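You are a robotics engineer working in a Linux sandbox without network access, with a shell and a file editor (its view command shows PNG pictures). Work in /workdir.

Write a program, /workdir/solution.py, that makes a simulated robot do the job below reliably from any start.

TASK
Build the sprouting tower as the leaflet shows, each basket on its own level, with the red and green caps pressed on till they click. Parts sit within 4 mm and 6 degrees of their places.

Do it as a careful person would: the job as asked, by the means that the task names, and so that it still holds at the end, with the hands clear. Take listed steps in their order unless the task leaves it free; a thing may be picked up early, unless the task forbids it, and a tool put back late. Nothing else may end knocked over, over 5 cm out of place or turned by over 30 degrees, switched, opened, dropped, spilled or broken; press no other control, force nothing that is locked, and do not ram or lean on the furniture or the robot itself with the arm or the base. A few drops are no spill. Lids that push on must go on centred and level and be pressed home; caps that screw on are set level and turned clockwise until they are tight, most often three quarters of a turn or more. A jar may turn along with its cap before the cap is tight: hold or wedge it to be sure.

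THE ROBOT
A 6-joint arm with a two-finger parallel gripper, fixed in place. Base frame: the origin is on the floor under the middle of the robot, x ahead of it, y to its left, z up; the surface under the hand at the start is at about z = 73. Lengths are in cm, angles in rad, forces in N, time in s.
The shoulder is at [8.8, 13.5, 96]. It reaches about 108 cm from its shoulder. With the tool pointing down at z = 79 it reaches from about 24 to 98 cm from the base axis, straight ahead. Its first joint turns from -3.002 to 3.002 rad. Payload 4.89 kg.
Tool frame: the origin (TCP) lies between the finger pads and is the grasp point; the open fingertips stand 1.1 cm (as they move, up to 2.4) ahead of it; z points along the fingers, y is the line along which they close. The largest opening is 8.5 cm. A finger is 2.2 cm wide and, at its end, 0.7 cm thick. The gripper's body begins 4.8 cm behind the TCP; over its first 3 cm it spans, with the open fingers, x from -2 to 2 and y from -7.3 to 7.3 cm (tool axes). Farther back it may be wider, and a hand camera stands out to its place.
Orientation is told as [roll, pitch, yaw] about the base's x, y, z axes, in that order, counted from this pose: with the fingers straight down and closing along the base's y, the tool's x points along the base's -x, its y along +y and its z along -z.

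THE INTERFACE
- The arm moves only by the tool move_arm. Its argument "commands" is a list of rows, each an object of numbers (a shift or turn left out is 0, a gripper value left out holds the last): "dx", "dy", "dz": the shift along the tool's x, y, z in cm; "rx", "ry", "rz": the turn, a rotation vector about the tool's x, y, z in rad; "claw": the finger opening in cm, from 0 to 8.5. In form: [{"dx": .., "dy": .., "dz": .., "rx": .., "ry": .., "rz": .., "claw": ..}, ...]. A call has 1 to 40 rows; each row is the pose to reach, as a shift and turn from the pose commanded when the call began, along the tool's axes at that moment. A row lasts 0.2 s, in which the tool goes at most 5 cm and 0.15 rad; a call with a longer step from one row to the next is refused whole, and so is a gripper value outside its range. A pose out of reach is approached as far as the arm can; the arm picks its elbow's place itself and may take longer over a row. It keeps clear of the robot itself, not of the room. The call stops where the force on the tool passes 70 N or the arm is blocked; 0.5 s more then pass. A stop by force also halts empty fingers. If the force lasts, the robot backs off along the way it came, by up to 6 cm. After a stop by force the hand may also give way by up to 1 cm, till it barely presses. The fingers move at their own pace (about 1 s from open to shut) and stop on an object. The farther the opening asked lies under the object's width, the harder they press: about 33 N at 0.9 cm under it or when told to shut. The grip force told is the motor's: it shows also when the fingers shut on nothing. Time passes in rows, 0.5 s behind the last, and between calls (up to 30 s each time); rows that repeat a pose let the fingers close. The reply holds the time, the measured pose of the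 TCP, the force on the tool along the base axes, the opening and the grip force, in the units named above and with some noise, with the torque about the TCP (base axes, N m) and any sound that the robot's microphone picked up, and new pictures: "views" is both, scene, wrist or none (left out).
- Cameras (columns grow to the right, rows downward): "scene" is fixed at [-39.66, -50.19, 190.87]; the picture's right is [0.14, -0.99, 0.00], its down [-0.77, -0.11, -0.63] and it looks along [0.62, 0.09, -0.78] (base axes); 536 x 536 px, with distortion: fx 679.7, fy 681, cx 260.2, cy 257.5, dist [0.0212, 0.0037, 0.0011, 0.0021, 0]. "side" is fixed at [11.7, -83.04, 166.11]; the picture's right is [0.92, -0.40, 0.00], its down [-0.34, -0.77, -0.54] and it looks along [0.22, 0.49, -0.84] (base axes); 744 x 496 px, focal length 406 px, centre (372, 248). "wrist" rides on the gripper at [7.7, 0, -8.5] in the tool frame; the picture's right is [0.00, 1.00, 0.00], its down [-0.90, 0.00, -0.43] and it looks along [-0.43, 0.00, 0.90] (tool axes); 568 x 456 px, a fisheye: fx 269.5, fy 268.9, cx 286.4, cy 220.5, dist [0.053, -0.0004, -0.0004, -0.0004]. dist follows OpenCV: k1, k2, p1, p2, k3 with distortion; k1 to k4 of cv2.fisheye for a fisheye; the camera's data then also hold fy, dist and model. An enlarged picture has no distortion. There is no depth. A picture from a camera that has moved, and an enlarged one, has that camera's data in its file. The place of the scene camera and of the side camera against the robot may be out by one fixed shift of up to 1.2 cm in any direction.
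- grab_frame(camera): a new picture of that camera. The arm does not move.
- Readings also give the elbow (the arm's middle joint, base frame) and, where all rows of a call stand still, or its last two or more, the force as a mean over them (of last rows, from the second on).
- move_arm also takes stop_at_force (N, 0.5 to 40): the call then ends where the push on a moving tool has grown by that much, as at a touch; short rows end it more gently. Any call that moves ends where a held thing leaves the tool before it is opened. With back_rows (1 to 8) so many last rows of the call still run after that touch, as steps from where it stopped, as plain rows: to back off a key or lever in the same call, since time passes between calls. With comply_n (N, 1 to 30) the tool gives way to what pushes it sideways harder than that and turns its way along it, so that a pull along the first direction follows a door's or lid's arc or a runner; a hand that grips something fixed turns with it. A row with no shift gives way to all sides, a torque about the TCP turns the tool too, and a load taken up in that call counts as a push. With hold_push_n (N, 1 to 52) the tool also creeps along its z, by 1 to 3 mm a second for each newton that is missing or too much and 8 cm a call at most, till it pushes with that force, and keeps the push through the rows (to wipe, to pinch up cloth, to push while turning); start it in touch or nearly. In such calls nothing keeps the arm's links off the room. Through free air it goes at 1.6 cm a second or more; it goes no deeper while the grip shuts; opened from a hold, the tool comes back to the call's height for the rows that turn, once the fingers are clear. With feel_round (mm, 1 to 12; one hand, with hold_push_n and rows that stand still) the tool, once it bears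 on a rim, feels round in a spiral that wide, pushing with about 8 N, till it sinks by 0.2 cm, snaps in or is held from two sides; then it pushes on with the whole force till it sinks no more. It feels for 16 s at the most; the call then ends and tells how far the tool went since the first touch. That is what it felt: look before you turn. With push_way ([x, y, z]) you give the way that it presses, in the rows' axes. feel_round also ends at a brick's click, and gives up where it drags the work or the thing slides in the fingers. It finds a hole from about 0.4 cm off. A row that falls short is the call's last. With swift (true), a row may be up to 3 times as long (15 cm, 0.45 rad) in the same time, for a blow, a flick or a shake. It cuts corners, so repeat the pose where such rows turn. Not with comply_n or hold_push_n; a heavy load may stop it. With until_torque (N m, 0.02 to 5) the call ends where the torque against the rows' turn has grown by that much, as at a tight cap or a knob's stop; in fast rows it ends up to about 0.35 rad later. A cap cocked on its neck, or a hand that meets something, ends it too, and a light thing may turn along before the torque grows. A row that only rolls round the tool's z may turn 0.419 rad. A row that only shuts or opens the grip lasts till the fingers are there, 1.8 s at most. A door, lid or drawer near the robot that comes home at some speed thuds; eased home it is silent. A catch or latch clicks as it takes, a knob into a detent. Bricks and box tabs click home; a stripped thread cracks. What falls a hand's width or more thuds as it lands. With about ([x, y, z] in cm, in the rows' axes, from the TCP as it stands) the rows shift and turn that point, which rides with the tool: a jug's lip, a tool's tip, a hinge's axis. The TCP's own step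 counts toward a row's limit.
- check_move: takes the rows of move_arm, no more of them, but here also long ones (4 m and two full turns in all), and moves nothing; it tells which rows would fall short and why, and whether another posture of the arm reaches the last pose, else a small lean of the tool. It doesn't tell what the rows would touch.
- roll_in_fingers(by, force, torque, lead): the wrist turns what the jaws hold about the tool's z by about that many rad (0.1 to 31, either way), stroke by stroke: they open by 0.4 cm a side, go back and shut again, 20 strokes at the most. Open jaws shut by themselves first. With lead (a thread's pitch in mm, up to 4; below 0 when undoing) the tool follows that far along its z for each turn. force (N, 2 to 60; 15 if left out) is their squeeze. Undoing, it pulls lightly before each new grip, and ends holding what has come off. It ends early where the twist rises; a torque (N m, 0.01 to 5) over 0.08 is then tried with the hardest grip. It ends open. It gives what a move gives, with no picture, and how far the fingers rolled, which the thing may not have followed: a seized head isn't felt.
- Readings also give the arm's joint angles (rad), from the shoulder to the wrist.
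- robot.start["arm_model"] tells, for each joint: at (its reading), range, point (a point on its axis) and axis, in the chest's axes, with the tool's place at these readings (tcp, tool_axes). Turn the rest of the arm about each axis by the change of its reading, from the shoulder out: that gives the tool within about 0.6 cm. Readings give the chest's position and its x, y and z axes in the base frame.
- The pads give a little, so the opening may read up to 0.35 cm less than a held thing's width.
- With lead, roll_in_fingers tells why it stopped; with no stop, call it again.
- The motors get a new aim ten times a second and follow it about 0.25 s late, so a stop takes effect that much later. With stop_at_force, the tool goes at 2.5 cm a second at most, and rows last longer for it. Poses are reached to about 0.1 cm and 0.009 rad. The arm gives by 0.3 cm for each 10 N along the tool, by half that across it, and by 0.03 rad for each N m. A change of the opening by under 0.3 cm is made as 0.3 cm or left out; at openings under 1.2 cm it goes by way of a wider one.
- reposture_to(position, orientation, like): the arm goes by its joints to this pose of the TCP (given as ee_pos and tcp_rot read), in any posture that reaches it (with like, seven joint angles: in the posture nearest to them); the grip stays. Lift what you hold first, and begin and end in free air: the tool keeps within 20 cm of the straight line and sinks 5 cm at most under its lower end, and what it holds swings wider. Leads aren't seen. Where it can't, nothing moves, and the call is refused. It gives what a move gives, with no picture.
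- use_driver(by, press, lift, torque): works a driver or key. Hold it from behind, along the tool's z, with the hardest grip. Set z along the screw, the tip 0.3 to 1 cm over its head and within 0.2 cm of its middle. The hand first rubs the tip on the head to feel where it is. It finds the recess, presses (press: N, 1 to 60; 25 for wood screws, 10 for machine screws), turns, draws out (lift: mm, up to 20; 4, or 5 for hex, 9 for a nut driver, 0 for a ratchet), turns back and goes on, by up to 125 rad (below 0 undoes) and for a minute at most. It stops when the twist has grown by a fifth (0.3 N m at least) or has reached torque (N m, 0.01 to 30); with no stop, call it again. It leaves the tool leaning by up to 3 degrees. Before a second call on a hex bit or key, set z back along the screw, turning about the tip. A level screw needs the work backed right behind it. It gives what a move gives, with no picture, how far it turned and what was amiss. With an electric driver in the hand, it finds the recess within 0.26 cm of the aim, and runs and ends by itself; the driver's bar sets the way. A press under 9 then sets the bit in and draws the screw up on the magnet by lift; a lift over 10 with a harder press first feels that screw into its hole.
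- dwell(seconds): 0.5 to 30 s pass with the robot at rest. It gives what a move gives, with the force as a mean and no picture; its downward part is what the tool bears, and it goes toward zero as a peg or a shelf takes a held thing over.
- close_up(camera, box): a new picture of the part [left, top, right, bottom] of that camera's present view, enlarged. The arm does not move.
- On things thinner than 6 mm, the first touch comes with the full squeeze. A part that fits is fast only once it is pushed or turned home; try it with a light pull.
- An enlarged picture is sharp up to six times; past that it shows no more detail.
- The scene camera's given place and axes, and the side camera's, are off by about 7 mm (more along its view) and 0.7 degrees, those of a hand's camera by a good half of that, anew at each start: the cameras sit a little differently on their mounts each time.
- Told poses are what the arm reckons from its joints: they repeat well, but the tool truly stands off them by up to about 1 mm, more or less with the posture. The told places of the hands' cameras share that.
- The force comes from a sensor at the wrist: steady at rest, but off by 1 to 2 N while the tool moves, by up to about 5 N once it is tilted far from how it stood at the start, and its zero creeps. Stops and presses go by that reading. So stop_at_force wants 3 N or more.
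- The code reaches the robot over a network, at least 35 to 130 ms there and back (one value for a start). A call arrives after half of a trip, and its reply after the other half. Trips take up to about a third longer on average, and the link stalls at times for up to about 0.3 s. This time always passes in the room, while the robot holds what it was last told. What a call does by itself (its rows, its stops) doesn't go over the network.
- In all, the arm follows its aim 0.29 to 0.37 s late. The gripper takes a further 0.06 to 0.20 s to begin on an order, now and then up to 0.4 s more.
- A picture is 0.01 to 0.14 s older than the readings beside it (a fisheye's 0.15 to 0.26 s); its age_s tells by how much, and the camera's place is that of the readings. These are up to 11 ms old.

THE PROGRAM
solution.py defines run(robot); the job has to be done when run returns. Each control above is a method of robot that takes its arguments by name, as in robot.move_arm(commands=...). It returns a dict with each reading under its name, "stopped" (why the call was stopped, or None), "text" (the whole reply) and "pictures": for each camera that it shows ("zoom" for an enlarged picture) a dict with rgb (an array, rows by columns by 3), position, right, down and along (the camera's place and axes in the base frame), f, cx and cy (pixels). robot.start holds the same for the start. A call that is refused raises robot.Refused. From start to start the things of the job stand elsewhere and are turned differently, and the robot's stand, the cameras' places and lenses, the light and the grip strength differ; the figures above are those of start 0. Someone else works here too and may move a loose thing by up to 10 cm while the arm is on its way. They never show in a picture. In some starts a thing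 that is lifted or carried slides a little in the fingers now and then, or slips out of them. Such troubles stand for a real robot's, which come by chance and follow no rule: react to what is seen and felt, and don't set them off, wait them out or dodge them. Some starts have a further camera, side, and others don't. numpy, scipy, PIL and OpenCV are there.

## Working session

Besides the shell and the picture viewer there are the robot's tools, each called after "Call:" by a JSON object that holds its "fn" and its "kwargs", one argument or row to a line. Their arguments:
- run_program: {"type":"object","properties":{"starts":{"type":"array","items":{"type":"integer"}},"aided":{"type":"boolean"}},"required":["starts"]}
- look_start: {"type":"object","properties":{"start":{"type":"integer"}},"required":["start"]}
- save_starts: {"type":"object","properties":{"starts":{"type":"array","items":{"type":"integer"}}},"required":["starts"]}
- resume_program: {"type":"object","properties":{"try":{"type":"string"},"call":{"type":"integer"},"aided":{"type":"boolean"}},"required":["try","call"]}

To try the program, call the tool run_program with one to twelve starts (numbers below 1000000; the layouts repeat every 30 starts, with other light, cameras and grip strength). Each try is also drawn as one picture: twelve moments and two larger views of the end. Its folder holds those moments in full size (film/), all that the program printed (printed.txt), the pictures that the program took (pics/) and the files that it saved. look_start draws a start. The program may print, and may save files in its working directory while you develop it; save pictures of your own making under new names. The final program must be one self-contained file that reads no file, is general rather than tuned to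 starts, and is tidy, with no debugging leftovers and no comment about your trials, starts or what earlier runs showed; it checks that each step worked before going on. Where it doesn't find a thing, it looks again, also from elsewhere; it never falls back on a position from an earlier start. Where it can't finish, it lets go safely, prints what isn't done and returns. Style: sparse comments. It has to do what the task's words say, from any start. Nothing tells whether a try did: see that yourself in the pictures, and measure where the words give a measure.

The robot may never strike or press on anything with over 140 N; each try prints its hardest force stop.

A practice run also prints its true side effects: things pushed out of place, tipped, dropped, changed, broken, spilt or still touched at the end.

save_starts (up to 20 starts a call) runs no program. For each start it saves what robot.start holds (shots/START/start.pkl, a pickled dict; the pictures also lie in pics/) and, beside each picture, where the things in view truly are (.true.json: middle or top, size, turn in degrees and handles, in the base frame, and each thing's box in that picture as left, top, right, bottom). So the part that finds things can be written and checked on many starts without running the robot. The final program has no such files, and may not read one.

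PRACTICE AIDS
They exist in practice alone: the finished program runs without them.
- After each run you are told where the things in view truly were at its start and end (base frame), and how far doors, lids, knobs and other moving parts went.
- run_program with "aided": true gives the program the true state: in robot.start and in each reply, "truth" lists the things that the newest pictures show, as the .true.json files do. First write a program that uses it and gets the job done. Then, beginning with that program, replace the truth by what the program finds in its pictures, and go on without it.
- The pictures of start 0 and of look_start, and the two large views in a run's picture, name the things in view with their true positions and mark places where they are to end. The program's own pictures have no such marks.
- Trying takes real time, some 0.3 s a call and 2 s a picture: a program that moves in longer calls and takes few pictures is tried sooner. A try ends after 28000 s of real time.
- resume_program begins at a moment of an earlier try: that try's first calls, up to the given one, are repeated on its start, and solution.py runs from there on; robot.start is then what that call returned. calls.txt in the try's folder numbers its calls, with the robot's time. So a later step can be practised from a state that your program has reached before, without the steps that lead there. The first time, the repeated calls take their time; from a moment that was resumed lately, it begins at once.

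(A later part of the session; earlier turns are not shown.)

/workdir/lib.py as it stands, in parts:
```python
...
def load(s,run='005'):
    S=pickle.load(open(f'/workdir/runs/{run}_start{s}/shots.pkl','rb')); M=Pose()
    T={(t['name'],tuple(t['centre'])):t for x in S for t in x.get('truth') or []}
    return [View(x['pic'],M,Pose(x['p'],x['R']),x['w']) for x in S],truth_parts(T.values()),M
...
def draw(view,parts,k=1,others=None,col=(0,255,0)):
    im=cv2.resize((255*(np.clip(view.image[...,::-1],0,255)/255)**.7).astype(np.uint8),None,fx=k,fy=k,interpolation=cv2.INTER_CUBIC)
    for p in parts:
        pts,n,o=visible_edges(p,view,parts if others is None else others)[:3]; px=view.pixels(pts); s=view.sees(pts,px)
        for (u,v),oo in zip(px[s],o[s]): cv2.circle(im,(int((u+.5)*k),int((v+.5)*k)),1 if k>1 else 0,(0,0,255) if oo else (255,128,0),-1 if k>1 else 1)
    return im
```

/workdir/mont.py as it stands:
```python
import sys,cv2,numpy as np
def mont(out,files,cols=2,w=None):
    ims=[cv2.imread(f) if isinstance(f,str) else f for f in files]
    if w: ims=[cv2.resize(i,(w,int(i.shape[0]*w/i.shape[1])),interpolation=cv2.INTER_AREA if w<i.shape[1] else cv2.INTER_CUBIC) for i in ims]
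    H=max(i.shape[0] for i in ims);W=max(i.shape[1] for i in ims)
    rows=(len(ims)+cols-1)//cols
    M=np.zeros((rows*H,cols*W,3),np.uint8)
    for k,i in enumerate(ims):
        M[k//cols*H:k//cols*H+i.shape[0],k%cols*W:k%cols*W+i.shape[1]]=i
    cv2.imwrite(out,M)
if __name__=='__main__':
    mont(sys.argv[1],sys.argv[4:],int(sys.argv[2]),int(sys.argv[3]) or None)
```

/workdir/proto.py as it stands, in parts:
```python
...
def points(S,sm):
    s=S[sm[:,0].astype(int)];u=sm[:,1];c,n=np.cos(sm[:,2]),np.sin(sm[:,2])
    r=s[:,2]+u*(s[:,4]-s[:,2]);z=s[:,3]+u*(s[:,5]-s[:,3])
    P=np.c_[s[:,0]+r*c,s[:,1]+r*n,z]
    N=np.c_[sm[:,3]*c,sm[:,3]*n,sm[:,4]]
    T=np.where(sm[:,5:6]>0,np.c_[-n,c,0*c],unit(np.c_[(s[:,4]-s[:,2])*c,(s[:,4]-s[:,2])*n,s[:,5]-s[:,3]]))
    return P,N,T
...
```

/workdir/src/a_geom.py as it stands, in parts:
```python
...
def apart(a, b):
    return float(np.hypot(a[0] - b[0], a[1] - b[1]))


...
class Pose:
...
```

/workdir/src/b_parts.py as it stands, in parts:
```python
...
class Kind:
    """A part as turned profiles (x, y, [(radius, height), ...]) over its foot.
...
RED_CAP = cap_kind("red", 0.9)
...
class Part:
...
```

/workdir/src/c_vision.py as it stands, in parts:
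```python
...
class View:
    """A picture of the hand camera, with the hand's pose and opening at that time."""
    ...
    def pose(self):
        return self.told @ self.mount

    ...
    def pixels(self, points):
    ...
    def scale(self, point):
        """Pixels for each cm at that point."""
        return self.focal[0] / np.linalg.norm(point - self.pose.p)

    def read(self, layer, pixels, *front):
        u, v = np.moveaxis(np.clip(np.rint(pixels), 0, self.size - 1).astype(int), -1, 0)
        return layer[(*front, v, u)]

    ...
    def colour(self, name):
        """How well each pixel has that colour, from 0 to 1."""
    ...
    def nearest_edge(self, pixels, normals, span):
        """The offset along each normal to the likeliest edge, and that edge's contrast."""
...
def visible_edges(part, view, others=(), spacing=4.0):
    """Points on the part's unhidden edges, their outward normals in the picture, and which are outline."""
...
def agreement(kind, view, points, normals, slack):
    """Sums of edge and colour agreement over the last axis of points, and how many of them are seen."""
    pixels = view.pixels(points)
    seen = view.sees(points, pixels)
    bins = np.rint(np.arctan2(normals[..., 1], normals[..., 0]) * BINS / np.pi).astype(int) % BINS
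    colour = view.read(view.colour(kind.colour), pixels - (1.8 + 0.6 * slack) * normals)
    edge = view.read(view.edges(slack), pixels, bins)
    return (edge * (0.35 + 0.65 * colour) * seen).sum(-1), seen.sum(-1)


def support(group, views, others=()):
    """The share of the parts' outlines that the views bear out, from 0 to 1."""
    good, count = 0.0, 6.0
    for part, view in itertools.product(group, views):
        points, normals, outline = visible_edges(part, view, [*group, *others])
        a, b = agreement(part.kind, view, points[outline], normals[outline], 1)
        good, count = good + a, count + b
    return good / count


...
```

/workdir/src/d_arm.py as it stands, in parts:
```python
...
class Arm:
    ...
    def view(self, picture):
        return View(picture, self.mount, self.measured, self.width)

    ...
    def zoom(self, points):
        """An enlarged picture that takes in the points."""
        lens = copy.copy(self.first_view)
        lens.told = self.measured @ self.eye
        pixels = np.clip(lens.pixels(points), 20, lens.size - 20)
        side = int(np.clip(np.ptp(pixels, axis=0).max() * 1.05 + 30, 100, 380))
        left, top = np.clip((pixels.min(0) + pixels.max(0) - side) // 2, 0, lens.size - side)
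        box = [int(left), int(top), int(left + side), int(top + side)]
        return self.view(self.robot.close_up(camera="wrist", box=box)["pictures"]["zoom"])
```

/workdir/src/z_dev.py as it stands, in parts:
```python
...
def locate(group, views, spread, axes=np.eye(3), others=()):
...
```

```bash
cd /workdir && cat src/g_task.py src/z_dev.py build.py lib.py
```

```text
# ---------------------------------------------------------------- the job

YAWS = np.arange(24) * np.pi / 12


def leaflet_steps():
    """Each part in its turn, with its seat over the base and how far it slides on to it."""
    steps, level = [(GREEN_BASKET, UP * BASE_WELL, 2.0)], BASE_TOP
    for post, basket in ((LONG_POST, PURPLE_BASKET), (SHORT_POST, YELLOW_BASKET)):
        steps += [(post, corner + UP * level, 1.6 if post is LONG_POST else 1.4) for corner in CORNERS]
        level += post.height - PEG
        floor = UP * (level + DISH_FLOOR)
        steps += [(DISH, UP * level, PEG), (RED_CAP, floor, 1.45), (basket, floor, 2.4)]
        level += EAR_TOP
    return steps + [(DOME, floor, 5.6)] + [(GREEN_CAP, corner + UP * level, 1.4) for corner in CORNERS]


class Grip:
    def __init__(self, hand, width, cost=0.0, spare=1.6):
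        self.hand, self.width, self.cost, self.opening = hand, width, cost, width + spare


def pinch(point, axes, width, back=0.0):
    """The hand with its fingertips so far past the point."""
    return Pose(point - axes[:, 2] * (fingertip(width) - back), axes)


def upright_grips(part):
    kind, pose = part.kind, part.pose
    if kind is DISH:
        return [Grip(pinch(pose(DISH_WALL * heading(side) + UP * kind.nip), hand_axes(pose.yaw + side + flip), kind.width),
                     kind.width, spare=spare, cost=2 - spare)
                for side in np.pi * np.array([1 / 3, 1, 5 / 3]) for flip in (-np.pi / 2, np.pi / 2) for spare in (1.6, 1.0)]
    tilts = (0, 0.2, 0.35, 0.5, -0.25) if kind in (LONG_POST, SHORT_POST) else (0,)
    return [Grip(pinch(pose(UP * (kind.nip + 1.2)), hand_axes(yaw, tilt), kind.width, 1.2), kind.width, 5 * abs(tilt))
            for yaw in YAWS for tilt in tilts]


def lying_grip(part, tilt, flip, spare):
    """Across a lying part, the fingers pointing down and, by the tilt, towards its foot."""
    kind, toward = part.kind, bearing(-part.pose.axis)
    axes = hand_axes(toward + np.pi, -tilt) if flip else hand_axes(toward, tilt)
    along = 0.2 + 1.1 * np.cos(tilt) if kind in CAPS else kind.nip + 0.3
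    tips = part.pose(UP * along) + UP * (0.25 + 1.1 * abs(np.sin(tilt)) - kind.radius)
    return Grip(pinch(tips, axes, kind.width), kind.width, 2 - spare, spare)


class Builder(Bench):
    def effort(self, hand, opening, columns):
        """How awkward a pose of the hand is; infinite if it cannot be had."""
        spin, reach = abs(posture(hand)[5]), stretch(hand)
        if spin > 2.85 or not 24 < reach < 80 or stretch(hand.raised(14)) > 80.3:
            return np.inf
        balls = body_balls(hand, opening)
        room = clearance(balls, columns)
        if room < 0.1 or (balls[:, 2] - balls[:, 3] < self.ground.height(balls[:, :3])).any():
            return np.inf
        return 1.5 * max(2.0 - room, 0) ** 2 + 0.12 * spin ** 2 + 0.1 * max(34 - reach, 0)

    def ranked(self, grips, skip=None):
        """The grips that can be had, the handiest first."""
        columns, now = self.columns(skip), self.arm.hand
        costs = [grip.cost + self.effort(grip.hand, grip.opening, columns)
                 + 0.15 * np.linalg.norm(turn_of(now.R.T @ grip.hand.R)) for grip in grips]
        for index in np.argsort(costs)[:10]:
            if np.isfinite(costs[index]) and self.arm.reaches(grips[index].hand):
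                yield grips[index]

    def study(self, part, views):
        """Fits a loose part to close views."""
        others = [other for other in self.parts if other is not part]
        lying = abs(part.pose.lean - np.pi / 2) < 0.7
        trials = [part.copy() for _ in range(1 + (lying and part.kind in CAPS))]
        displace(trials[1:] or [part.copy()], np.r_[np.zeros(5), np.pi], np.eye(3))
        spin = 0.4 if lying else 0.1 if part.kind.folds else 0
        scores = [locate([trial], views, [0.7, 0.7, 0.3, 0, 0, spin], others=others) for trial in trials]
        if max(scores) < 0.55:
            self.loose.remove(part)
            self.lost.append(part.kind)
            raise Trouble(f"the {part.kind.name} is not where it was")
        part.pose = trials[int(np.argmax(scores))].pose
        floor = self.ground.height(part.middle)
        if not lying and abs(part.pose.p[2] - floor) < 0.4:
            eye = views[-1].pose.p
            part.pose = part.pose.shifted((part.middle - eye) * (floor - part.pose.p[2]) / (part.middle - eye)[2])

    def peek_pose(self, grip, part):
        hand = grip.hand.raised(2)
        return hand.raised(headroom(body_balls(hand, grip.opening), part.columns(), 2.0, 1.5))

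    def pick(self, part, choose, views=()):
        """Takes hold of the part with the grip that choose() gives, after a close look from just above."""
        grip = choose()
        for _ in range(4):
            peek = self.peek_pose(grip, part)
            self.arm.grip(grip.opening)
            self.travel(peek)
            before = part.middle
            self.refresh()
            if apart(before, part.middle) < 1:
                self.study(part, [*views, self.arm.zoom(part.skin)])
            else:
                views = ()
            grip = choose()
            if apart(grip.hand.p, peek.p) < 0.9 and np.linalg.norm(turn_of(peek.R.T @ grip.hand.R)) < 0.3:
                break
        else:
            raise Trouble(f"the {part.kind.name} does not hold still")
        if abs(grip.opening - self.arm.width) > 0.3:
            self.arm.grip(grip.opening)
        self.arm.glide(grip.hand.raised(peek.p[2] - grip.hand.p[2]))
        if self.arm.feel(grip.hand, 5, 0.8) and self.arm.hand.p[2] > grip.hand.p[2] + 0.35:
            raise Trouble(f"the fingers met something over the {part.kind.name}")
        self.arm.grip(grip.width - 0.9)
        if abs(self.arm.width - grip.width + 0.1) > 0.45:
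            self.arm.grip(grip.opening)
            raise Trouble(f"the fingers missed the {part.kind.name}")
        self.loose.remove(part)
        self.held = Part(part.kind, grip.hand.inverse() @ part.pose).copy()
        self.held.pose = self.held.pose.shifted(UP * (self.arm.hand.p[2] - grip.hand.p[2]))
        self.held_width = self.arm.width
        self.arm.glide(self.arm.hand.raised(3))
        return grip

    def first(self, options, trouble):
        for option in options:
            return option
        raise Trouble(trouble)

    def let_go(self):
        part = Part(self.held.kind, self.arm.measured @ self.held.pose)
        self.arm.grip(self.held_width + 1.0)
        self.held = None
        return part

    def clear_spots(self, skip):
        """Places on the trays with much room round them."""
        spots = self.ground.spots(self.tower[0].pose.p, self.ground.REACH, 2.0)
        spots = spots[self.ground.inset(spots) > 4]
        columns = np.vstack([part.columns() for part in self.parts if part is not skip])
        room = (np.hypot(*(spots[:, None] - columns[:, :3]).T[:2]) - columns[:, 3:4]).min(0)
        far = np.hypot(*(spots - SHOULDER).T[:2])
        merit = np.minimum(room, 9) - 0.15 * np.abs(far - 60) - 0.06 * np.hypot(*(spots - skip.middle).T[:2])
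        chosen = []
        for spot in spots[np.argsort(-merit)][room[np.argsort(-merit)] > 3.5]:
            if len(chosen) < 4 and all(apart(spot, other) > 7 for other in chosen):
                chosen.append(spot)
        return chosen

    def stand_up(self, part):
        """Takes a lying part with the hand tilted, and tilts the hand the other way to stand it on its foot."""
        self.hover(part.middle - 2 * unit((part.middle - SHOULDER) * (1, 1, 0)), TABLE + 18)
        self.refresh()
        views = [self.arm.zoom(part.skin)]
        self.study(part, views)
        spots = self.clear_spots(part)

        def stands(held, width):
            grips = []
            for spot, yaw, lean in itertools.product(spots, YAWS[::2], (0, 0.12) if part.kind in CAPS else (0,)):
                hand = upright(*spot, yaw) @ held.inverse()
                pose = Pose(spot + UP * lean * part.kind.radius, turn(lean * unit(np.cross(hand.axis, -UP)))) @ upright(0, 0, 0, yaw)
                grips.append(Grip(pose @ held.inverse(), width, 8 * lean + 0.02 * apart(spot, part.middle), 1.0))
            return self.ranked(grips, part)

        def choose():
            grips = [lying_grip(part, tilt, flip, spare) for tilt in (0.55, 0.7, 0.85, 0.95) for flip in (0, 1) for spare in (1.6, 0.9)]
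            return self.first((grip for grip in self.ranked(grips, part)
                               if next(stands(grip.hand.inverse() @ part.pose, grip.width), None)), "no grip")

        grip = self.pick(part, choose, views)
        stand = self.first(stands(self.held.pose, grip.width), "no place")
        self.travel(stand.hand.raised(3))
        self.arm.feel(stand.hand.raised(-0.2), 4, 1.0)
        part = self.let_go()
        part.pose = upright(*part.middle[:2], self.ground.height(part.middle))
        self.loose.append(part)
        self.arm.glide(self.arm.hand.raised(4), step=1.5)
        return part

    def mates(self, kind, seat):
        """The parts that a part at this seat goes on to."""
        if kind is DISH:
            return self.tower[-3:]
        return [max((part for part in self.tower if part.kind not in CAPS and apart(part.pose.p, seat.p) < 1
                     and part.kind not in (GREEN_BASKET, PURPLE_BASKET, YELLOW_BASKET)), key=lambda part: part.pose.p[2])]

    def place(self, offset, depth):
        kind, base = self.held.kind, self.tower[0]
        turns = np.arange(3) * 2 * np.pi / 3 if kind.folds else YAWS
        grips = []
        for yaw in turns:
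            pose = base.pose @ upright(*offset, yaw)
            hand = pose @ self.held.pose.inverse()
            grips.append(Grip(hand, self.held_width, 0.15 * max(9 - apart(hand(self.arm.eye.p), base.pose.p), 0), 1.0))
        hand = self.first(self.ranked(grips), "no way to the seat").hand
        seat = hand @ self.held.pose
        away = unit((seat.p - hand(self.arm.eye.p)) * (1, 1, 0))
        self.travel(hand.shifted(UP * (depth + 1.5) + away * (1.8 if kind.slender else 3.0)))
        part, mates = Part(kind, self.arm.measured @ self.held.pose), self.mates(kind, seat)
        near = np.vstack([mate.skin for mate in mates])
        near = near[(near[:, 2] > seat.p[2] - 1.2) & (np.hypot(*(near - seat.p).T[:2]) < (6 if kind is RED_CAP else kind.radius + 3))]
        view = self.arm.zoom(np.vstack([part.skin[part.skin[:, 2] < part.pose.p[2] + 7], near]))
        if locate([part], [view], [0.3, 0.2, 0.3, 0.01, 0.04, 0.03 if kind.folds else 0], self.arm.measured.R, self.tower) < 0.5:
            raise Trouble("the held part is not seen")
        self.held.pose = self.arm.measured.inverse() @ part.pose
        copies = [mate.copy() for mate in mates]
        others = [part] + [other for other in self.tower if other not in mates]
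        if locate(copies, [view], [0.3, 0.3, 0, 0, 0, 0.02 if kind is DISH else 0], others=others) < 0.4:
            raise Trouble("the seat is not seen")
        seat = copies[0].pose @ mates[0].pose.inverse() @ seat
        if not kind.folds:
            seat = Pose(seat.p, swing(part.pose.axis, UP) @ part.pose.R)
        hand = seat @ self.held.pose.inverse()
        self.arm.glide(hand.raised(depth + 1.5), hand.raised(depth + 0.6), step=1.5)
        self.arm.feel(hand.raised(-0.3), 5, depth + 0.8)
        gap = self.arm.measured.p[2] - hand.p[2]
        print("gap", round(gap, 2))
        if kind in CAPS:
            self.arm.follow(spaced([self.arm.hand, hand.raised(-1.3)], 0.1, ease=False), stop_at_force=40)
            self.arm.follow([self.arm.hand.raised(0.05)])
        elif gap > 0.4:
            raise Trouble("not seated")
        self.let_go()
        part = Part(kind, seat)
        self.arm.glide(self.peek_pose(Grip(self.arm.hand, self.held_width, spare=1.0), part), step=2.0)
        trial = part.copy()
        score = locate([trial], [self.arm.zoom(part.skin)], [0.3, 0.3, 0.3, 0.05, 0.05, 0.05 if kind.folds else 0], others=self.tower)
        print("check", score, trial.pose.p - seat.p, trial.pose.lean)
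        self.tower.append(Part(kind, base.pose @ upright(*offset)))

    def step(self, kind, offset, depth):
        part = min((part for part in self.loose if part.kind is kind), key=lambda part: apart(part.middle, SHOULDER))
        if part.pose.lean > 0.5:
            part = self.stand_up(part)
        self.pick(part, lambda: self.first(self.ranked(upright_grips(part), part), "no grip"))
        self.place(offset, depth)

    def build(self):
        self.survey()
        for step in leaflet_steps():
            self.step(*step)


def run(robot):
    Builder(robot).build()


# ================================================================ development only
import pickle, time, os, traceback
np.set_printoptions(precision=2, suppress=True, linewidth=200)
DEV = dict(n=0, b=None, views=[], k=0, t=time.time())
def log(*a): print(f"[{DEV['n']}]", *a)
class Spy:
    def __init__(s, robot): s.r = robot; s.start = robot.start; s.Refused = robot.Refused
    def __getattr__(s, name):
        f = getattr(s.r, name)
        def call(**kw):
            r = f(**kw); DEV['n'] += 1
            if name == 'check_move':
                if 'every row' not in r['text']: log('check', r['text'][:130])
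            elif name not in ('grab_frame', 'close_up'):
                extra = [l for l in r['text'].split('\n') if l.split(':')[0] not in ('time','ee_pos','tcp_rot','force','wrist_torque','width','finger_force','joint angles','elbow','chest position','chest axes','mean force','truth')]
                rows = kw.get('commands', [{}])
                if extra or r['stopped'] or len(kw) > 2 or 'claw' in rows[0]:
                    log(name[:4], {k: v for k, v in kw.items() if k not in ('commands', 'views')} or rows[0].get('claw', ''), 't', r['time'], np.array(r['ee_pos']), 'F', r['force'], 'w', r['width'], r['finger_force'], ' | '.join(extra)[:200])
            return r
        return call
_view = Arm.view
def view(s, pic):
    v = _view(s, pic); v.call = DEV['n']; v.drawn = []; v.rgb = pic['rgb']; flush(); DEV['views'].append(v)
    with open('views.pkl', 'ab') as f: pickle.dump((v.call, s.measured.p, s.measured.R, s.width, s.mount.p, s.mount.R), f)
    return v
Arm.view = view
def flush():
    for v in DEV['views']:
        if v.drawn:
            im = (255 * (v.rgb[..., ::-1] / 255.) ** .75).astype(np.uint8).copy()
            for px, o in v.drawn:
                for (a, b), oo in zip(px, o): cv2.circle(im, (int(round(a)), int(round(b))), 1, (0, 0, 255) if oo else (255, 128, 0), -1)
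            cv2.putText(im, str(v.call), (4, 18), 0, .6, (0, 255, 255), 2); cv2.imwrite(f'o{v.call:04d}.jpg', im)
    DEV['views'].clear()
_locate = locate
def locate(group, views, spread, axes=np.eye(3), others=()):
    import sys
    who = sys._getframe(1).f_code.co_name; p0 = group[0].pose
    sc = _locate(group, views, spread, axes, others)
    if who not in ('hunt', 'refresh', 'calibrate'):
        log(' fit', who, group[0].kind.name, len(group), f'{sc:.2f}', group[0].pose.p, 'd', (group[0].pose.p - p0.p) @ axes, (turn_of(group[0].pose.R @ p0.R.T) @ axes * 57.3).round(1), 'view', views[-1].call)
        for v in views[-1:]:
            for p in group:
                pts, n, o = visible_edges(p, v, [*group, *others], 9.); px = v.pixels(pts); k = v.sees(pts, px); v.drawn.append((px[k], o[k]))
    elif who == 'refresh' and sc < .5: log(' refresh', group[0].kind.name, f'{sc:.2f}', p0.p)
    return sc
def trace(cls, name, after=None):
    f = getattr(cls, name)
    def g(s, *a, **k):
        try: r = f(s, *a, **k)
        except Trouble as e:
            if not hasattr(e, 'seen'): e.seen = 1; log('TROUBLE in', name, e)
            raise
        if after: after(s, r, *a)
        return r
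    setattr(cls, name, g)
def dump(s):
    P = lambda L: [(p.kind.name, p.pose.p, p.pose.R) for p in L]
    return dict(loose=P(s.loose), tower=P(s.tower), lost=[k.name for k in s.lost], mount=(s.arm.mount.p, s.arm.mount.R), trays=[(t.p, t.R) for t in s.ground.trays], top=np.packbits(s.ground.top), cols=s.ground.columns, c=s.ground.cells[230, 230], eye=(s.arm.eye.p, s.arm.eye.R))
def restore(s, d):
    K = {k.name: k for k in [*KIT, BASE, PIN]}; P = lambda L: [Part(K[n], Pose(p, R)) for n, p, R in L]
    s.loose, s.tower, s.lost = P(d['loose']), P(d['tower']), [K[n] for n in d['lost']]
    s.arm.mount.p, s.arm.mount.R = d['mount']; g = s.ground = Ground.__new__(Ground); s.arm.eye = Pose(*d['eye'])
    g.cells = patch(d['c'], g.REACH, g.STEP); n = len(g.cells); g.top = np.unpackbits(d['top'])[:n * n].reshape(n, n) > 0
    g.trays = [Pose(*t) for t in d['trays']]; s.scenery = g.columns = d['cols']
def save(s, *a):
    pickle.dump(dump(s), open(f"state{DEV['n']:04d}.pkl", 'wb')); log('=== state saved; tower', len(s.tower) - 4, s.tower[-1].kind.name, 'real', round(time.time() - DEV['t']), 'sim', s.arm.reply['time'])
def surveyed(s, *a):
    log('mount', s.arm.mount.p, turn_of(s.arm.mount.R) * 100, 'base', s.tower[0].pose.p, round(s.tower[0].pose.yaw, 3), 'lost', [k.name for k in s.lost]); save(s)
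trace(Builder, 'survey', surveyed); trace(Builder, 'step', save)
trace(Builder, 'pick', lambda s, g, *a: log('picked', a[0].kind.name, 'posture', posture(g.hand), 'stretch', round(stretch(g.hand))))
for _n in ('place', 'stand_up', 'travel', 'study'): trace(Builder, _n)
RESUME = None
_run = run
def run(robot):
    spy = Spy(robot)
    if RESUME:
        src = pickle.loads(RESUME[0]); DEV['n'] = RESUME[1]
        spy.start = dict(robot.start, pictures=robot.grab_frame(camera='wrist')['pictures']); DEV['n'] += 1
        Builder.survey = lambda s: restore(s, src)
        _steps = leaflet_steps(); globals()['leaflet_steps'] = lambda: _steps[len(src['tower']) - 4:RESUME[2]]
    try: _run(spy)
    except Exception: print(traceback.format_exc()[-900:])
    flush(); print('real', round(time.time() - DEV['t']))
import sys,glob,re
# build.py [final] | build.py resume <state file> [last step]
fs=sorted(glob.glob('/workdir/src/[a-z]_*.py'))
if sys.argv[1:2]==['final']: fs=fs[:-1]
s=''.join(open(f).read() for f in fs)
if sys.argv[1:2]==['resume']:
    s=s.replace('RESUME = None',f"RESUME = ({open(sys.argv[2],'rb').read()!r}, {int(re.findall('state([0-9]+)',sys.argv[2])[0])}, {sys.argv[3] if len(sys.argv)>3 else None})")
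open('/workdir/solution.py','w').write(s); compile(s,'s','exec')
import glob,pickle,time,sys
for f in sorted(glob.glob('/workdir/src/[a-y]_*.py')): exec(compile(open(f).read(),f,'exec'))
from mont import mont
np.set_printoptions(precision=2,suppress=True,linewidth=200)
NAMES={'sprouting tower base':BASE,'sprouting dish':DISH,'long post':LONG_POST,'short post':SHORT_POST,'wheatgrass basket':GREEN_BASKET,'red cabbage basket':PURPLE_BASKET,'wheat grain basket':YELLOW_BASKET,'clear dome':DOME,'siphon cap':RED_CAP,'post cap':GREEN_CAP}
def truth_parts(truth):
    out=[]
    for t in truth:
        k=NAMES.get(t['name']); 
        if k is None: continue
        c=np.array(t['centre']); yaw=np.radians(t['yaw']+90)
        if t['tilt']>45:
            R=turn(UP*yaw)@turn([0,np.pi/2,0]); out.append(Part(k,Pose(c-R[:,2]*k.height/2,R)))
        else:
            if k is DISH: c=c-1.4*heading(yaw)
            out.append(Part(k,upright(c[0],c[1],c[2]-k.height/2 if k is not BASE else 73,yaw)))
    return out
def load(s,run='005'):
    S=pickle.load(open(f'/workdir/runs/{run}_start{s}/shots.pkl','rb')); M=Pose()
    T={(t['name'],tuple(t['centre'])):t for x in S for t in x.get('truth') or []}
    return [View(x['pic'],M,Pose(x['p'],x['R']),x['w']) for x in S],truth_parts(T.values()),M
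STARTS=[0,1,3,4,7,10,13,16,17,18,2,12]
def draw(view,parts,k=1,others=None,col=(0,255,0)):
    im=cv2.resize((255*(np.clip(view.image[...,::-1],0,255)/255)**.7).astype(np.uint8),None,fx=k,fy=k,interpolation=cv2.INTER_CUBIC)
    for p in parts:
        pts,n,o=visible_edges(p,view,parts if others is None else others)[:3]; px=view.pixels(pts); s=view.sees(pts,px)
        for (u,v),oo in zip(px[s],o[s]): cv2.circle(im,(int((u+.5)*k),int((v+.5)*k)),1 if k>1 else 0,(0,0,255) if oo else (255,128,0),-1 if k>1 else 1)
    return im
```

```bash
cd /workdir && grep -v "^$" runs/006_start0/printed.txt | sed 's/joints allow a turn.*//' | cut -c1-190 | tail -75; python -c "
from mont import mont
" ; python mont.py /tmp/m.png 2 640 runs/006_start0/o0114.jpg runs/006_start0/o0120.jpg
```

```text
[75]  fit place long post 1 0.84 [ 41.29 -35.83  76.14] d [-0.03 -0.02  0.04] [-0.2 -0.1 -0. ] view 75
check 0.8448140446096658 [-0.03 -0.02  0.04] 0.003657889646511088
[75] === state saved; tower 3 long post real 156 sim 154.4
[77] move 3.4000000000000004 t 156.3 [ 41.32 -35.74  91.17] F [-0.2, -0.6, -0.1] w 3.44 0.0 
[78] move  t 159.7 [ 58.07 -13.65  88.61] F [0.5, -0.4, 0.7] w 3.44 0.0 
[80]  fit study long post 1 0.96 [ 58.21 -13.7   73.35] d [ 0.07 -0.04 -0.1 ] [-0.  0.  0.] view 80
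[82] move  t 161.8 [ 58.11 -13.64  88.52] F [0.1, -0.4, 0.2] w 3.44 0.1 
[83] move {'stop_at_force': 5} t 166.3 [ 58.17 -13.67  81.55] F [0.0, -0.4, 0.7] w 3.44 0.1 
[84] move 0.9 t 167.8 [ 58.17 -13.67  81.55] F [0.1, -0.1, 1.0] w 1.76 25.5 
[85] move  t 169.2 [ 58.17 -13.66  84.59] F [0.1, -0.6, -0.4] w 1.76 25.2 
[85] picked long post posture [-0.51 52.23 81.54  0.    0.   -0.02] stretch 43
[87] move  t 173.2 [ 53.22 -34.8   87.21] F [-0.1, -0.2, 0.2] w 1.76 25.1 
[88]  fit place long post 1 0.91 [ 53.23 -34.89  79.01] d [-0.07 -0.01  0.16] [-0.1  0.3  0. ] view 88
[88]  fit place pin 1 0.77 [ 53.27 -32.99  76.1 ] d [-0.01  0.01 -0.  ] [-0.  0.  0.] view 88
[89] move  t 175.7 [ 53.3  -32.91  86.46] F [0.7, -0.4, 0.4] w 1.76 25.0 
[90] move {'stop_at_force': 5} t 180.0 [ 53.3  -32.9   84.26] F [0.5, -0.8, 0.6] w 1.76 25.8 
gap -0.04
[91] move 2.76 t 181.5 [ 53.3  -32.9   84.26] F [0.2, -0.9, 0.5] w 2.8 0.2 
[92] move  t 184.0 [ 53.27 -32.89  91.2 ] F [0.2, -0.4, -0.5] w 2.8 0.0 
[93]  fit place long post 1 0.88 [ 53.23 -32.95  76.04] d [-0.03  0.04 -0.06] [0.3 0.  0. ] view 93
check 0.8808740603829641 [-0.03  0.04 -0.06] 0.004762204416281484
[93] === state saved; tower 4 long post real 189 sim 184.0
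[95] move 1.98 t 185.8 [ 53.27 -32.89  91.19] F [0.4, -0.5, -0.5] w 2.0 0.0 
[96] move  t 189.9 [74.95  1.65 79.72] F [0.4, -0.8, 0.6] w 2.0 0.0 
[98]  fit study dish 1 0.90 [69.81  0.1  73.49] d [0.   0.01 0.01] [ 0. -0.  0.] view 98
[100] move  t 191.8 [75.07  1.65 79.74] F [-0.1, -0.7, 0.5] w 2.0 0.1 
[101] move {'stop_at_force': 5} t 194.7 [75.06  1.64 76.72] F [0.2, -0.5, 0.1] w 2.0 0.0 
[102] move 0.0 t 196.2 [75.07  1.65 76.7 ] F [0.1, -0.4, 0.0] w 0.41 29.3 
[103] move  t 197.5 [75.08  1.65 79.71] F [0.2, -0.6, -1.0] w 0.41 29.6 
[103] picked dish posture [-0.17 67.71 76.69  0.    0.   -1.11] stretch 58
[105] move  t 202.3 [ 50.78 -30.18  91.97] F [0.1, -0.6, -0.1] w 0.41 29.1 
[106]  fit place dish 1 0.92 [ 46.9  -33.88  88.7 ] d [-0.06  0.05  0.07] [ 0.  -0.2 -0.4] view 106
[106]  fit place long post 3 0.78 [ 44.83 -24.03  76.1 ] d [-0.02  0.02  0.  ] [-0.  0.  0.] view 106
[107] move  t 204.9 [ 50.32 -27.19  91.17] F [0.2, -0.6, -0.4] w 0.41 29.2 
[108] move {'stop_at_force': 5} t 210.3 [ 50.41 -27.29  88.19] F [0.0, -0.5, 0.8] w 0.41 29.8 
gap 0.03
[109] move 1.41 t 211.6 [ 50.34 -27.29  88.18] F [0.1, -0.2, 0.2] w 1.4 0.0 
[110] move  t 213.7 [ 50.3  -27.25  91.03] F [0.1, -0.1, -0.1] w 1.4 0.0 
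[111]  fit place dish 1 0.94 [ 46.45 -30.91  84.99] d [-0.01  0.03  0.09] [ 0.  -0.  -0.2] view 111
check 0.9436687738752322 [-0.01  0.03  0.09] 0.0007444304407039217
[111] === state saved; tower 5 dish real 226 sim 213.7
[112] move  t 217.4 [ 47.89 -53.07  82.61] F [0.3, 0.0, 0.5] w 1.4 0.1 
[114]  fit study red cap 1 0.70 [ 44.94 -49.56  73.73] d [ 0.05 -0.01 -0.13] [ 0.   0.  -0.9] view 114
[114]  fit study red cap 1 0.46 [ 43.59 -47.61  73.94] d [ 0.09 -0.01  0.08] [ 0.   0.  -0.6] view 114
[117] move 3.4000000000000004 t 219.9 [ 47.89 -53.06  82.61] F [0.2, 0.3, 0.6] w 3.4 0.0 
[118] move  t 223.3 [ 43.64 -47.56  78.71] F [-0.2, -1.5, 0.7] w 3.4 0.0 
[120]  fit study red cap 1 0.52 [ 44.95 -49.55  73.79] d [0.01 0.01 0.06] [-0.  -0.   0.3] view 120
[120]  fit study red cap 1 0.44 [ 43.6 -47.6  74. ] d [ 0.01 -0.02  0.27] [0.  0.  0.4] view 120
[120] TROUBLE in study the red cap is not where it was
ine 1234, in build
    self.step(*step)
    ~~~~~~~~~^^^^^^^
  File "solution.py", line 1290, in g
    try: r = f(s, *a, **k)
             ~^^^^^^^^^^^^
  File "solution.py", line 1227, in step
    part = self.stand_up(part)
  File "solution.py", line 1290, in g
    try: r = f(s, *a, **k)
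             ~^^^^^^^^^^^^
  File "solution.py", line 1163, in stand_up
    grip = self.pick(part, choose, views)
  File "solution.py", line 1290, in g
    try: r = f(s, *a, **k)
             ~^^^^^^^^^^^^
  File "solution.py", line 1093, in pick
    self.study(part, [*views, self.arm.zoom(part.skin)])
    ~~~~~~~~~~^^^^^^^^^^^^^^^^^^^^^^^^^^^^^^^^^^^^^^^^^^
  File "solution.py", line 1290, in g
    try: r = f(s, *a, **k)
             ~^^^^^^^^^^^^
  File "solution.py", line 1072, in study
    raise Trouble(f"the {part.kind.name} is not where it was")
<run_path>.Trouble: the red cap is not where it was
real 236
```

View /tmp/m.png

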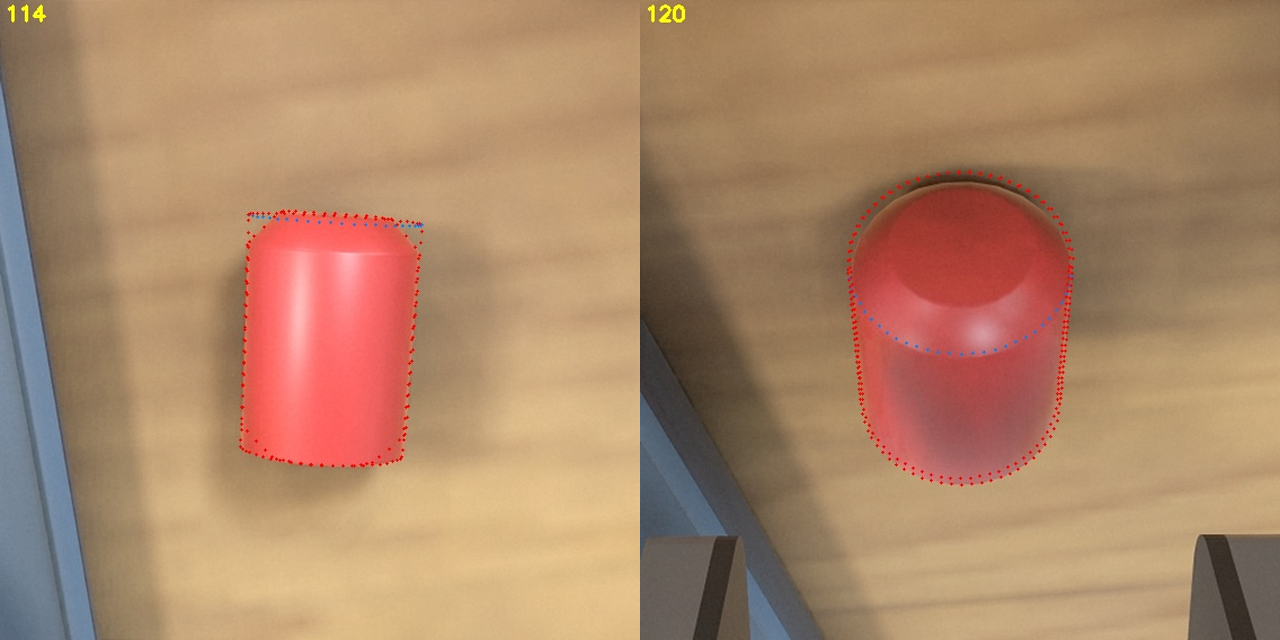

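```bash
cd /workdir && ls runs/006_start0/pics | head -8; cat runs/006_start0/pics/114_zoom.json 2>/dev/null | head -c 900; cat >> lib.py <<'EOF'

import json
from PIL import Image
def runviews(run):
    out={}
    with open(f'/workdir/runs/{run}/views.pkl','rb') as f:
        while True:
            try: r=pickle.load(f)
            except EOFError: break
            out[r[0]]=r
    return out
def runview(run,call,V={}):
    if run not in V: V[run]=runviews(run)
    _,p,R,w,mp,mR=V[run][call]
    f=glob.glob(f'/workdir/runs/{run}/pics/{call:03d}_[zw]*.png')[0]
    j=json.load(open(f[:-4]+'.json')); j['rgb']=np.array(Image.open(f).convert('RGB'))
    return View(j,Pose(mp,mR),Pose(p,R),w)
EOF
```

```text
000_scene.json
000_scene.png
000_side.json
000_side.png
000_wrist.json
000_wrist.png
002_wrist.json
002_wrist.png
{"position": [53.52, -25.14, 99.58], "right": [0.9997, -0.0252, -0.0069], "down": [-0.0197, -0.9011, 0.4333], "along": [-0.0171, -0.433, -0.9012], "f": 1315.9, "cx": 262.7, "cy": 309.7, "age_s": 0.246}
```

```bash
cd /workdir && ls runs/006_start0/pics | grep png | tr '\n' ' '; echo; tail -22 runs/006_start0/calls.txt | cut -c1-150; head -5 runs/006_start0/calls.txt | cut -c1-200
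```

```text
000_scene.png 000_side.png 000_wrist.png 002_wrist.png 005_wrist.png 007_wrist.png 010_zoom.png 012_zoom.png 016_zoom.png 019_wrist.png 021_wrist.png 024_wrist.png 026_wrist.png 031_wrist.png 032_zoom.png 043_zoom.png 049_zoom.png 054_wrist.png 055_zoom.png 065_zoom.png 072_zoom.png 076_wrist.png 077_zoom.png 087_zoom.png 094_zoom.png 098_wrist.png 099_zoom.png 108_zoom.png 114_zoom.png 119_wrist.png 120_zoom.png 129_zoom.png 135_zoom.png 137_wrist.png 138_zoom.png 144_wrist.png 145_zoom.png 
99 190.5 s check_move
100 191.8 s move_arm
101 194.7 s move_arm
102 196.2 s move_arm
103 197.5 s move_arm
104 197.6 s check_move
105 202.3 s move_arm
106 202.4 s close_up
107 204.9 s move_arm
108 210.3 s move_arm
109 211.6 s move_arm
110 213.7 s move_arm
111 213.8 s close_up
112 217.4 s move_arm
113 217.5 s grab_frame
114 217.7 s close_up
115 218.1 s check_move
116 218.4 s check_move
117 219.9 s move_arm
118 223.3 s move_arm
119 223.4 s grab_frame
120 223.6 s close_up
1 2.9 s move_arm
2 3.0 s grab_frame
3 7.1 s move_arm
4 7.2 s grab_frame
5 10.1 s move_arm
```

```bash
cd /workdir && python - <<'EOF'
import re
s=open('lib.py').read()
s=s.replace("""    f=glob.glob(f'/workdir/runs/{run}/pics/{call:03d}_[zw]*.png')[0]
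""","""    fs=sorted(glob.glob(f'/workdir/runs/{run}/pics/*_[zw]*.png'),key=lambda f:int(f.split('/')[-1].split('_')[0]))
    f=fs[len(fs)-len(V[run])+sorted(V[run]).index(call)]
""")
open('lib.py','w').write(s)
EOF
cat > t1.py <<'EOF'
from lib import *
vs=[runview('006_start0',c) for c in (114,120)]
d=pickle.load(open('runs/006_start0/state0111.pkl','rb'))
P=[Part(RED_CAP,Pose(p,R)) for n,p,R in d['loose'] if n=='red cap']
p=min(P,key=lambda q:apart(q.middle,(44.3,-48.5)))
print(p.pose.p,p.pose.axis,[v.scale(p.middle) for v in vs])
best=[]
for h in (2.35,2.4,2.45):
 for ch in (0.3,0.36,0.42):
  for cr in (0.3,0.36,0.42):
    k=Kind('red cap','red',[(0,0,[(0,0),(0.9,0),(0.9,h-ch),(0.9-cr,h),(0,h)])])
    q=Part(k,p.pose)
    locate([q],vs,[.3,.3,.3,0,0,.1])
    e=[]
    for v in vs:
        pts,n,o=visible_edges(q,v); off,c=v.nearest_edge(v.pixels(pts),n,4); e.append(np.abs(off))
    best.append((np.mean(np.concatenate(e)),h,ch,cr,q.middle,q))
best.sort(key=lambda b:b[0])
for b in best[:6]: print(b[:5])
q=best[0][5]
cv2.imwrite('/tmp/a.png',np.hstack([cv2.resize(draw(v,[q],2),(700,700)) for v in vs]))
for v in vs:
    pts,n,o=visible_edges(q,v)
    for dd in (0.03,0.1,0.2,0.3): print(dd, v.read(v.colour('red'),v.pixels(pts[o])-dd*v.scale(q.middle)*n[o]).mean().round(2),end='; ')
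    print()
EOF
python t1.py
```

```text
[ 44.9  -49.55  73.86] [-0.58  0.82  0.  ] [np.float64(77.94143941576449), np.float64(102.9735425751579)]
(np.float64(0.7896177218913712), 2.35, 0.3, 0.3, array([ 44.27, -48.56,  73.87]))
(np.float64(0.8081350011217798), 2.45, 0.36, 0.3, array([ 44.29, -48.59,  73.82]))
(np.float64(0.8572915945363653), 2.4, 0.3, 0.3, array([ 44.27, -48.57,  73.73]))
(np.float64(0.8676561923854827), 2.45, 0.3, 0.3, array([ 44.29, -48.59,  73.82]))
(np.float64(0.8742943708382338), 2.45, 0.42, 0.36, array([ 44.25, -48.52,  73.85]))
(np.float64(0.8847771138304913), 2.35, 0.3, 0.42, array([ 44.28, -48.56,  73.86]))
0.03 0.65; 0.1 1.0; 0.2 1.0; 0.3 1.0; 
0.03 0.43; 0.1 0.81; 0.2 1.0; 0.3 1.0; 
```

View /tmp/a.png

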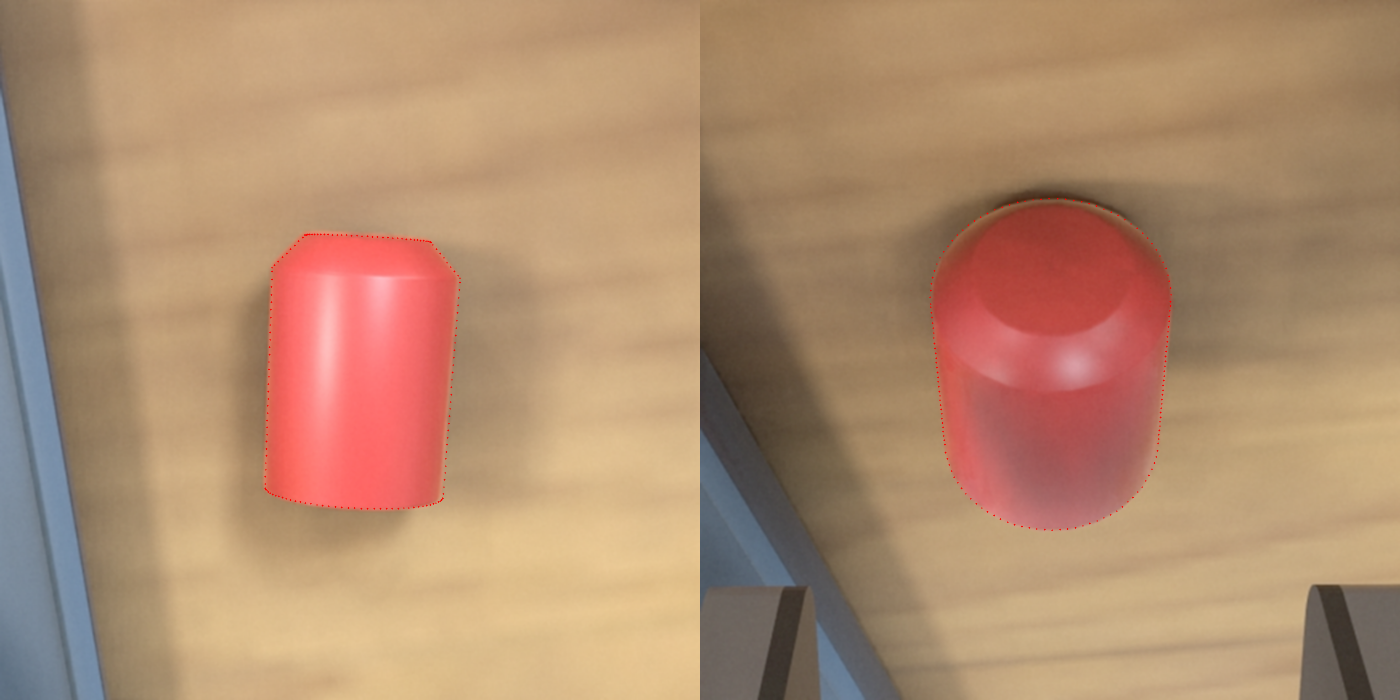

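```bash
cd /workdir && python - <<'EOF'
s=open('src/c_vision.py').read()
s=s.replace("""    colour = view.read(view.colour(kind.colour), pixels - (1.8 + 0.6 * slack) * normals)
""","""    depths = (1.8 + 0.6 * slack, 0.2 * view.scale(points.reshape(-1, 3)[:1].sum(0)))
    colour = np.max([view.read(view.colour(kind.colour), pixels - depth * normals) for depth in depths], axis=0)
""")
s=s.replace("""        a, b = agreement(part.kind, view, points[outline], normals[outline], 1)
""","""        a, b = agreement(part.kind, view, points[outline], normals[outline], 1 + int(view.scale(part.middle) / 40))
""")
open('src/c_vision.py','w').write(s)
s=open('src/d_arm.py').read()
s=s.replace("""        side = int(np.clip(np.ptp(pixels, axis=0).max() * 1.05 + 30, 100, 380))
""","""        side = int(np.clip(np.ptp(pixels, axis=0).max() * 1.05 + 30, 9 * lens.scale(points.mean(0)), 380))
""")
open('src/d_arm.py','w').write(s)
s=open('src/z_dev.py').read()
s=s.replace("not in ('time',","not in ('joints allow a turn about the tool\\'s z of','time',")
open('src/z_dev.py','w').write(s)
EOF
grep -m2 "joints allow" runs/006_start0/printed.txt | cut -c1-300; python build.py resume runs/006_start0/state0111.pkl
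```

```text
[1] move  t 2.9 [ 61.18 -12.94 105.57] F [0.1, -0.5, 0.1] w 8.53 0.1 joints allow a turn about the tool's z of: [3.142, -2.793]
[3] move  t 7.1 [ 33.18 -49.73 105.59] F [0.5, 0.0, 0.5] w 8.53 0.1 joints allow a turn about the tool's z of: [3.142, -2.793]
```

Call:
{"fn": "resume_program", "kwargs": {
  "try": "runs/006_start0",
  "call": 111
}}

```text
start 0: the program ran to its end; ended at 364 s after 91 calls; force stops 0; side effects: tower short is still touched; picture: runs/007_start0/film.png
truly, at the start (base frame, cm): sprouting tower base middle [46.5, -30.9, 75.3], turned 13.0 degrees; wheatgrass basket middle [28.4, -71.6, 76.3], turned 178.0 degrees; long post middle [54.2, -9.8, 79.1], turned -133.0 degrees; long post middle [58.1, -13.6, 79.1], turned -133.0 degrees; long post middle [57.9, -5.8, 79.1], turned -133.0 degrees; sprouting dish middle [70.8, -0.8, 74.6], turned -133.0 degrees; red cabbage basket middle [29.2, -45.2, 76.3], turned 150.0 degrees; short post middle [88.8, -11.0, 78.0], turned -133.0 degrees; short post middle [84.9, -7.2, 78.0], turned -133.0 degrees; short post middle [85.1, -15.0, 78.0], turned -133.0 degrees; sprouting dish middle [72.7, -20.5, 74.6], turned -133.0 degrees; wheat grain basket middle [39.9, -57.7, 76.3], turned -136.0 degrees; clear dome middle [14.1, -51.3, 77.7], turned -61.0 degrees; siphon cap middle [14.3, -64.4, 74.4], turned 109.0 degrees; siphon cap middle [44.3, -48.5, 73.9], turned 35.0 degrees; post cap middle [9.9, -61.4, 74.5], turned -124.0 degrees
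truly, at the end (base frame, cm): sprouting tower base middle [46.5, -30.9, 75.3], turned 13.0 degrees; wheatgrass basket middle [46.4, -30.9, 77.2], turned 176.0 degrees; long post middle [44.8, -24.0, 81.8], turned -151.0 degrees; long post middle [53.3, -32.9, 81.8], turned 164.0 degrees; long post middle [41.3, -35.8, 81.8], turned -146.0 degrees; sprouting dish middle [47.8, -31.2, 86.1], turned -107.0 degrees; red cabbage basket middle [46.5, -30.8, 88.2], turned 163.0 degrees; short post middle [88.8, -11.0, 78.0], turned -133.0 degrees; short post middle [44.8, -23.9, 90.5], turned -150.0 degrees; short post middle [43.1, -35.4, 93.4], turned -135.0 degrees; sprouting dish middle [72.7, -20.5, 74.6], turned -133.0 degrees; wheat grain basket middle [39.9, -57.7, 76.3], turned -136.0 degrees; clear dome middle [14.1, -51.3, 77.7], turned -61.0 degrees; siphon cap middle [14.3, -64.4, 74.4], turned 109.0 degrees; siphon cap middle [46.5, -30.9, 86.6], turned -91.0 degrees; post cap middle [9.9, -61.4, 74.5], turned -124.0 degrees
 study short post 1 0.84 [84.92 -7.35 73.37] d [ 0.11 -0.04 -0.14] [-0.  0.  0.] view 176
[179] move {'stop_at_force': 5} t 322.7 [84.83 -7.28 79.32] F [0.4, -0.3, 0.6] w 3.4 0.1 
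[180] move 0.9 t 324.4 [84.84 -7.28 79.32] F [0.2, -0.4, 0.6] w 1.81 23.9 
[181] picked short post posture [-0.26 78.07 79.34  0.    0.   -0.52] stretch 68
[184]  fit place short post 1 0.94 [ 45.8  -25.79  88.74] d [-0.09  0.03  0.11] [-0.5  0.4 -0. ] view 184
[184]  fit place long post 1 0.89 [ 44.84 -24.04  76.1 ] d [-0.01  0.01 -0.  ] [-0.  0.  0.] view 184
[186] move {'stop_at_force': 5} t 338.0 [ 44.79 -23.9   91.78] F [0.6, 0.0, 0.5] w 1.81 22.6 stopped in row 16: the force on the tool changed by as much as was asked; the commanded pose now lies on the row's line, as far along as the tool got
gap -0.07
[187] move 2.81 t 339.5 [ 44.79 -23.9   91.78] F [0.7, 0.1, -0.3] w 2.88 0.0 
[189]  fit place short post 1 0.93 [ 44.82 -24.02  85.75] d [-0.02  0.02 -0.15] [ 0.4  0.2 -0. ] view 189
check 0.926893406584438 [-0.02  0.02 -0.15] 0.006987948423089556
[189] === state saved; tower 8 short post real 362 sim 342.0
[191] move 3.4000000000000004 t 344.0 [ 44.81 -23.91  98.84] F [0.5, -0.3, 0.0] w 3.36 0.0 
[194]  fit study short post 1 0.88 [ 85.18 -15.03  73.35] d [ 0.23  0.06 -0.18] [-0. -0.  0.] view 194
[197] move {'stop_at_force': 5} t 355.0 [ 85.1  -15.02  79.38] F [0.2, -0.2, 0.2] w 3.36 0.0 
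[198] move 0.9 t 357.2 [ 85.09 -15.01  79.38] F [0.3, -0.3, 0.1] w 1.76 24.4 
[199] picked short post posture [-0.36 79.41 79.34  0.    0.    0.62] stretch 70
[202]  fit place short post 1 0.93 [ 43.14 -35.35  88.72] d [-0.1  -0.03  0.14] [-0.2 -0.1  0. ] view 202
[202]  fit place pin 1 0.00 [ 41.31 -35.83  76.1 ] d [0. 0. 0.] [0. 0. 0.] view 202
[202] TROUBLE in place the seat is not seen
Traceback (most recent call last):
  File "solution.py", line 1323, in run
    try: _run(spy)
         ~~~~^^^^^
  File "solution.py", line 1239, in run
    Builder(robot).build()
    ~~~~~~~~~~~~~~~~~~~~^^
  File "solution.py", line 1235, in build
    self.step(*step)
    ~~~~~~~~~^^^^^^^
  File "solution.py", line 1291, in g
    try: r = f(s, *a, **k)
             ~^^^^^^^^^^^^
  File "solution.py", line 1230, in step
    self.place(offset, depth)
    ~~~~~~~~~~^^^^^^^^^^^^^^^
  File "solution.py", line 1291, in g
    try: r = f(s, *a, **k)
             ~^^^^^^^^^^^^
  File "solution.py", line 1203, in place
    raise Trouble("the seat is not seen")
<run_path>.Trouble: the seat is not seen

real 386
```

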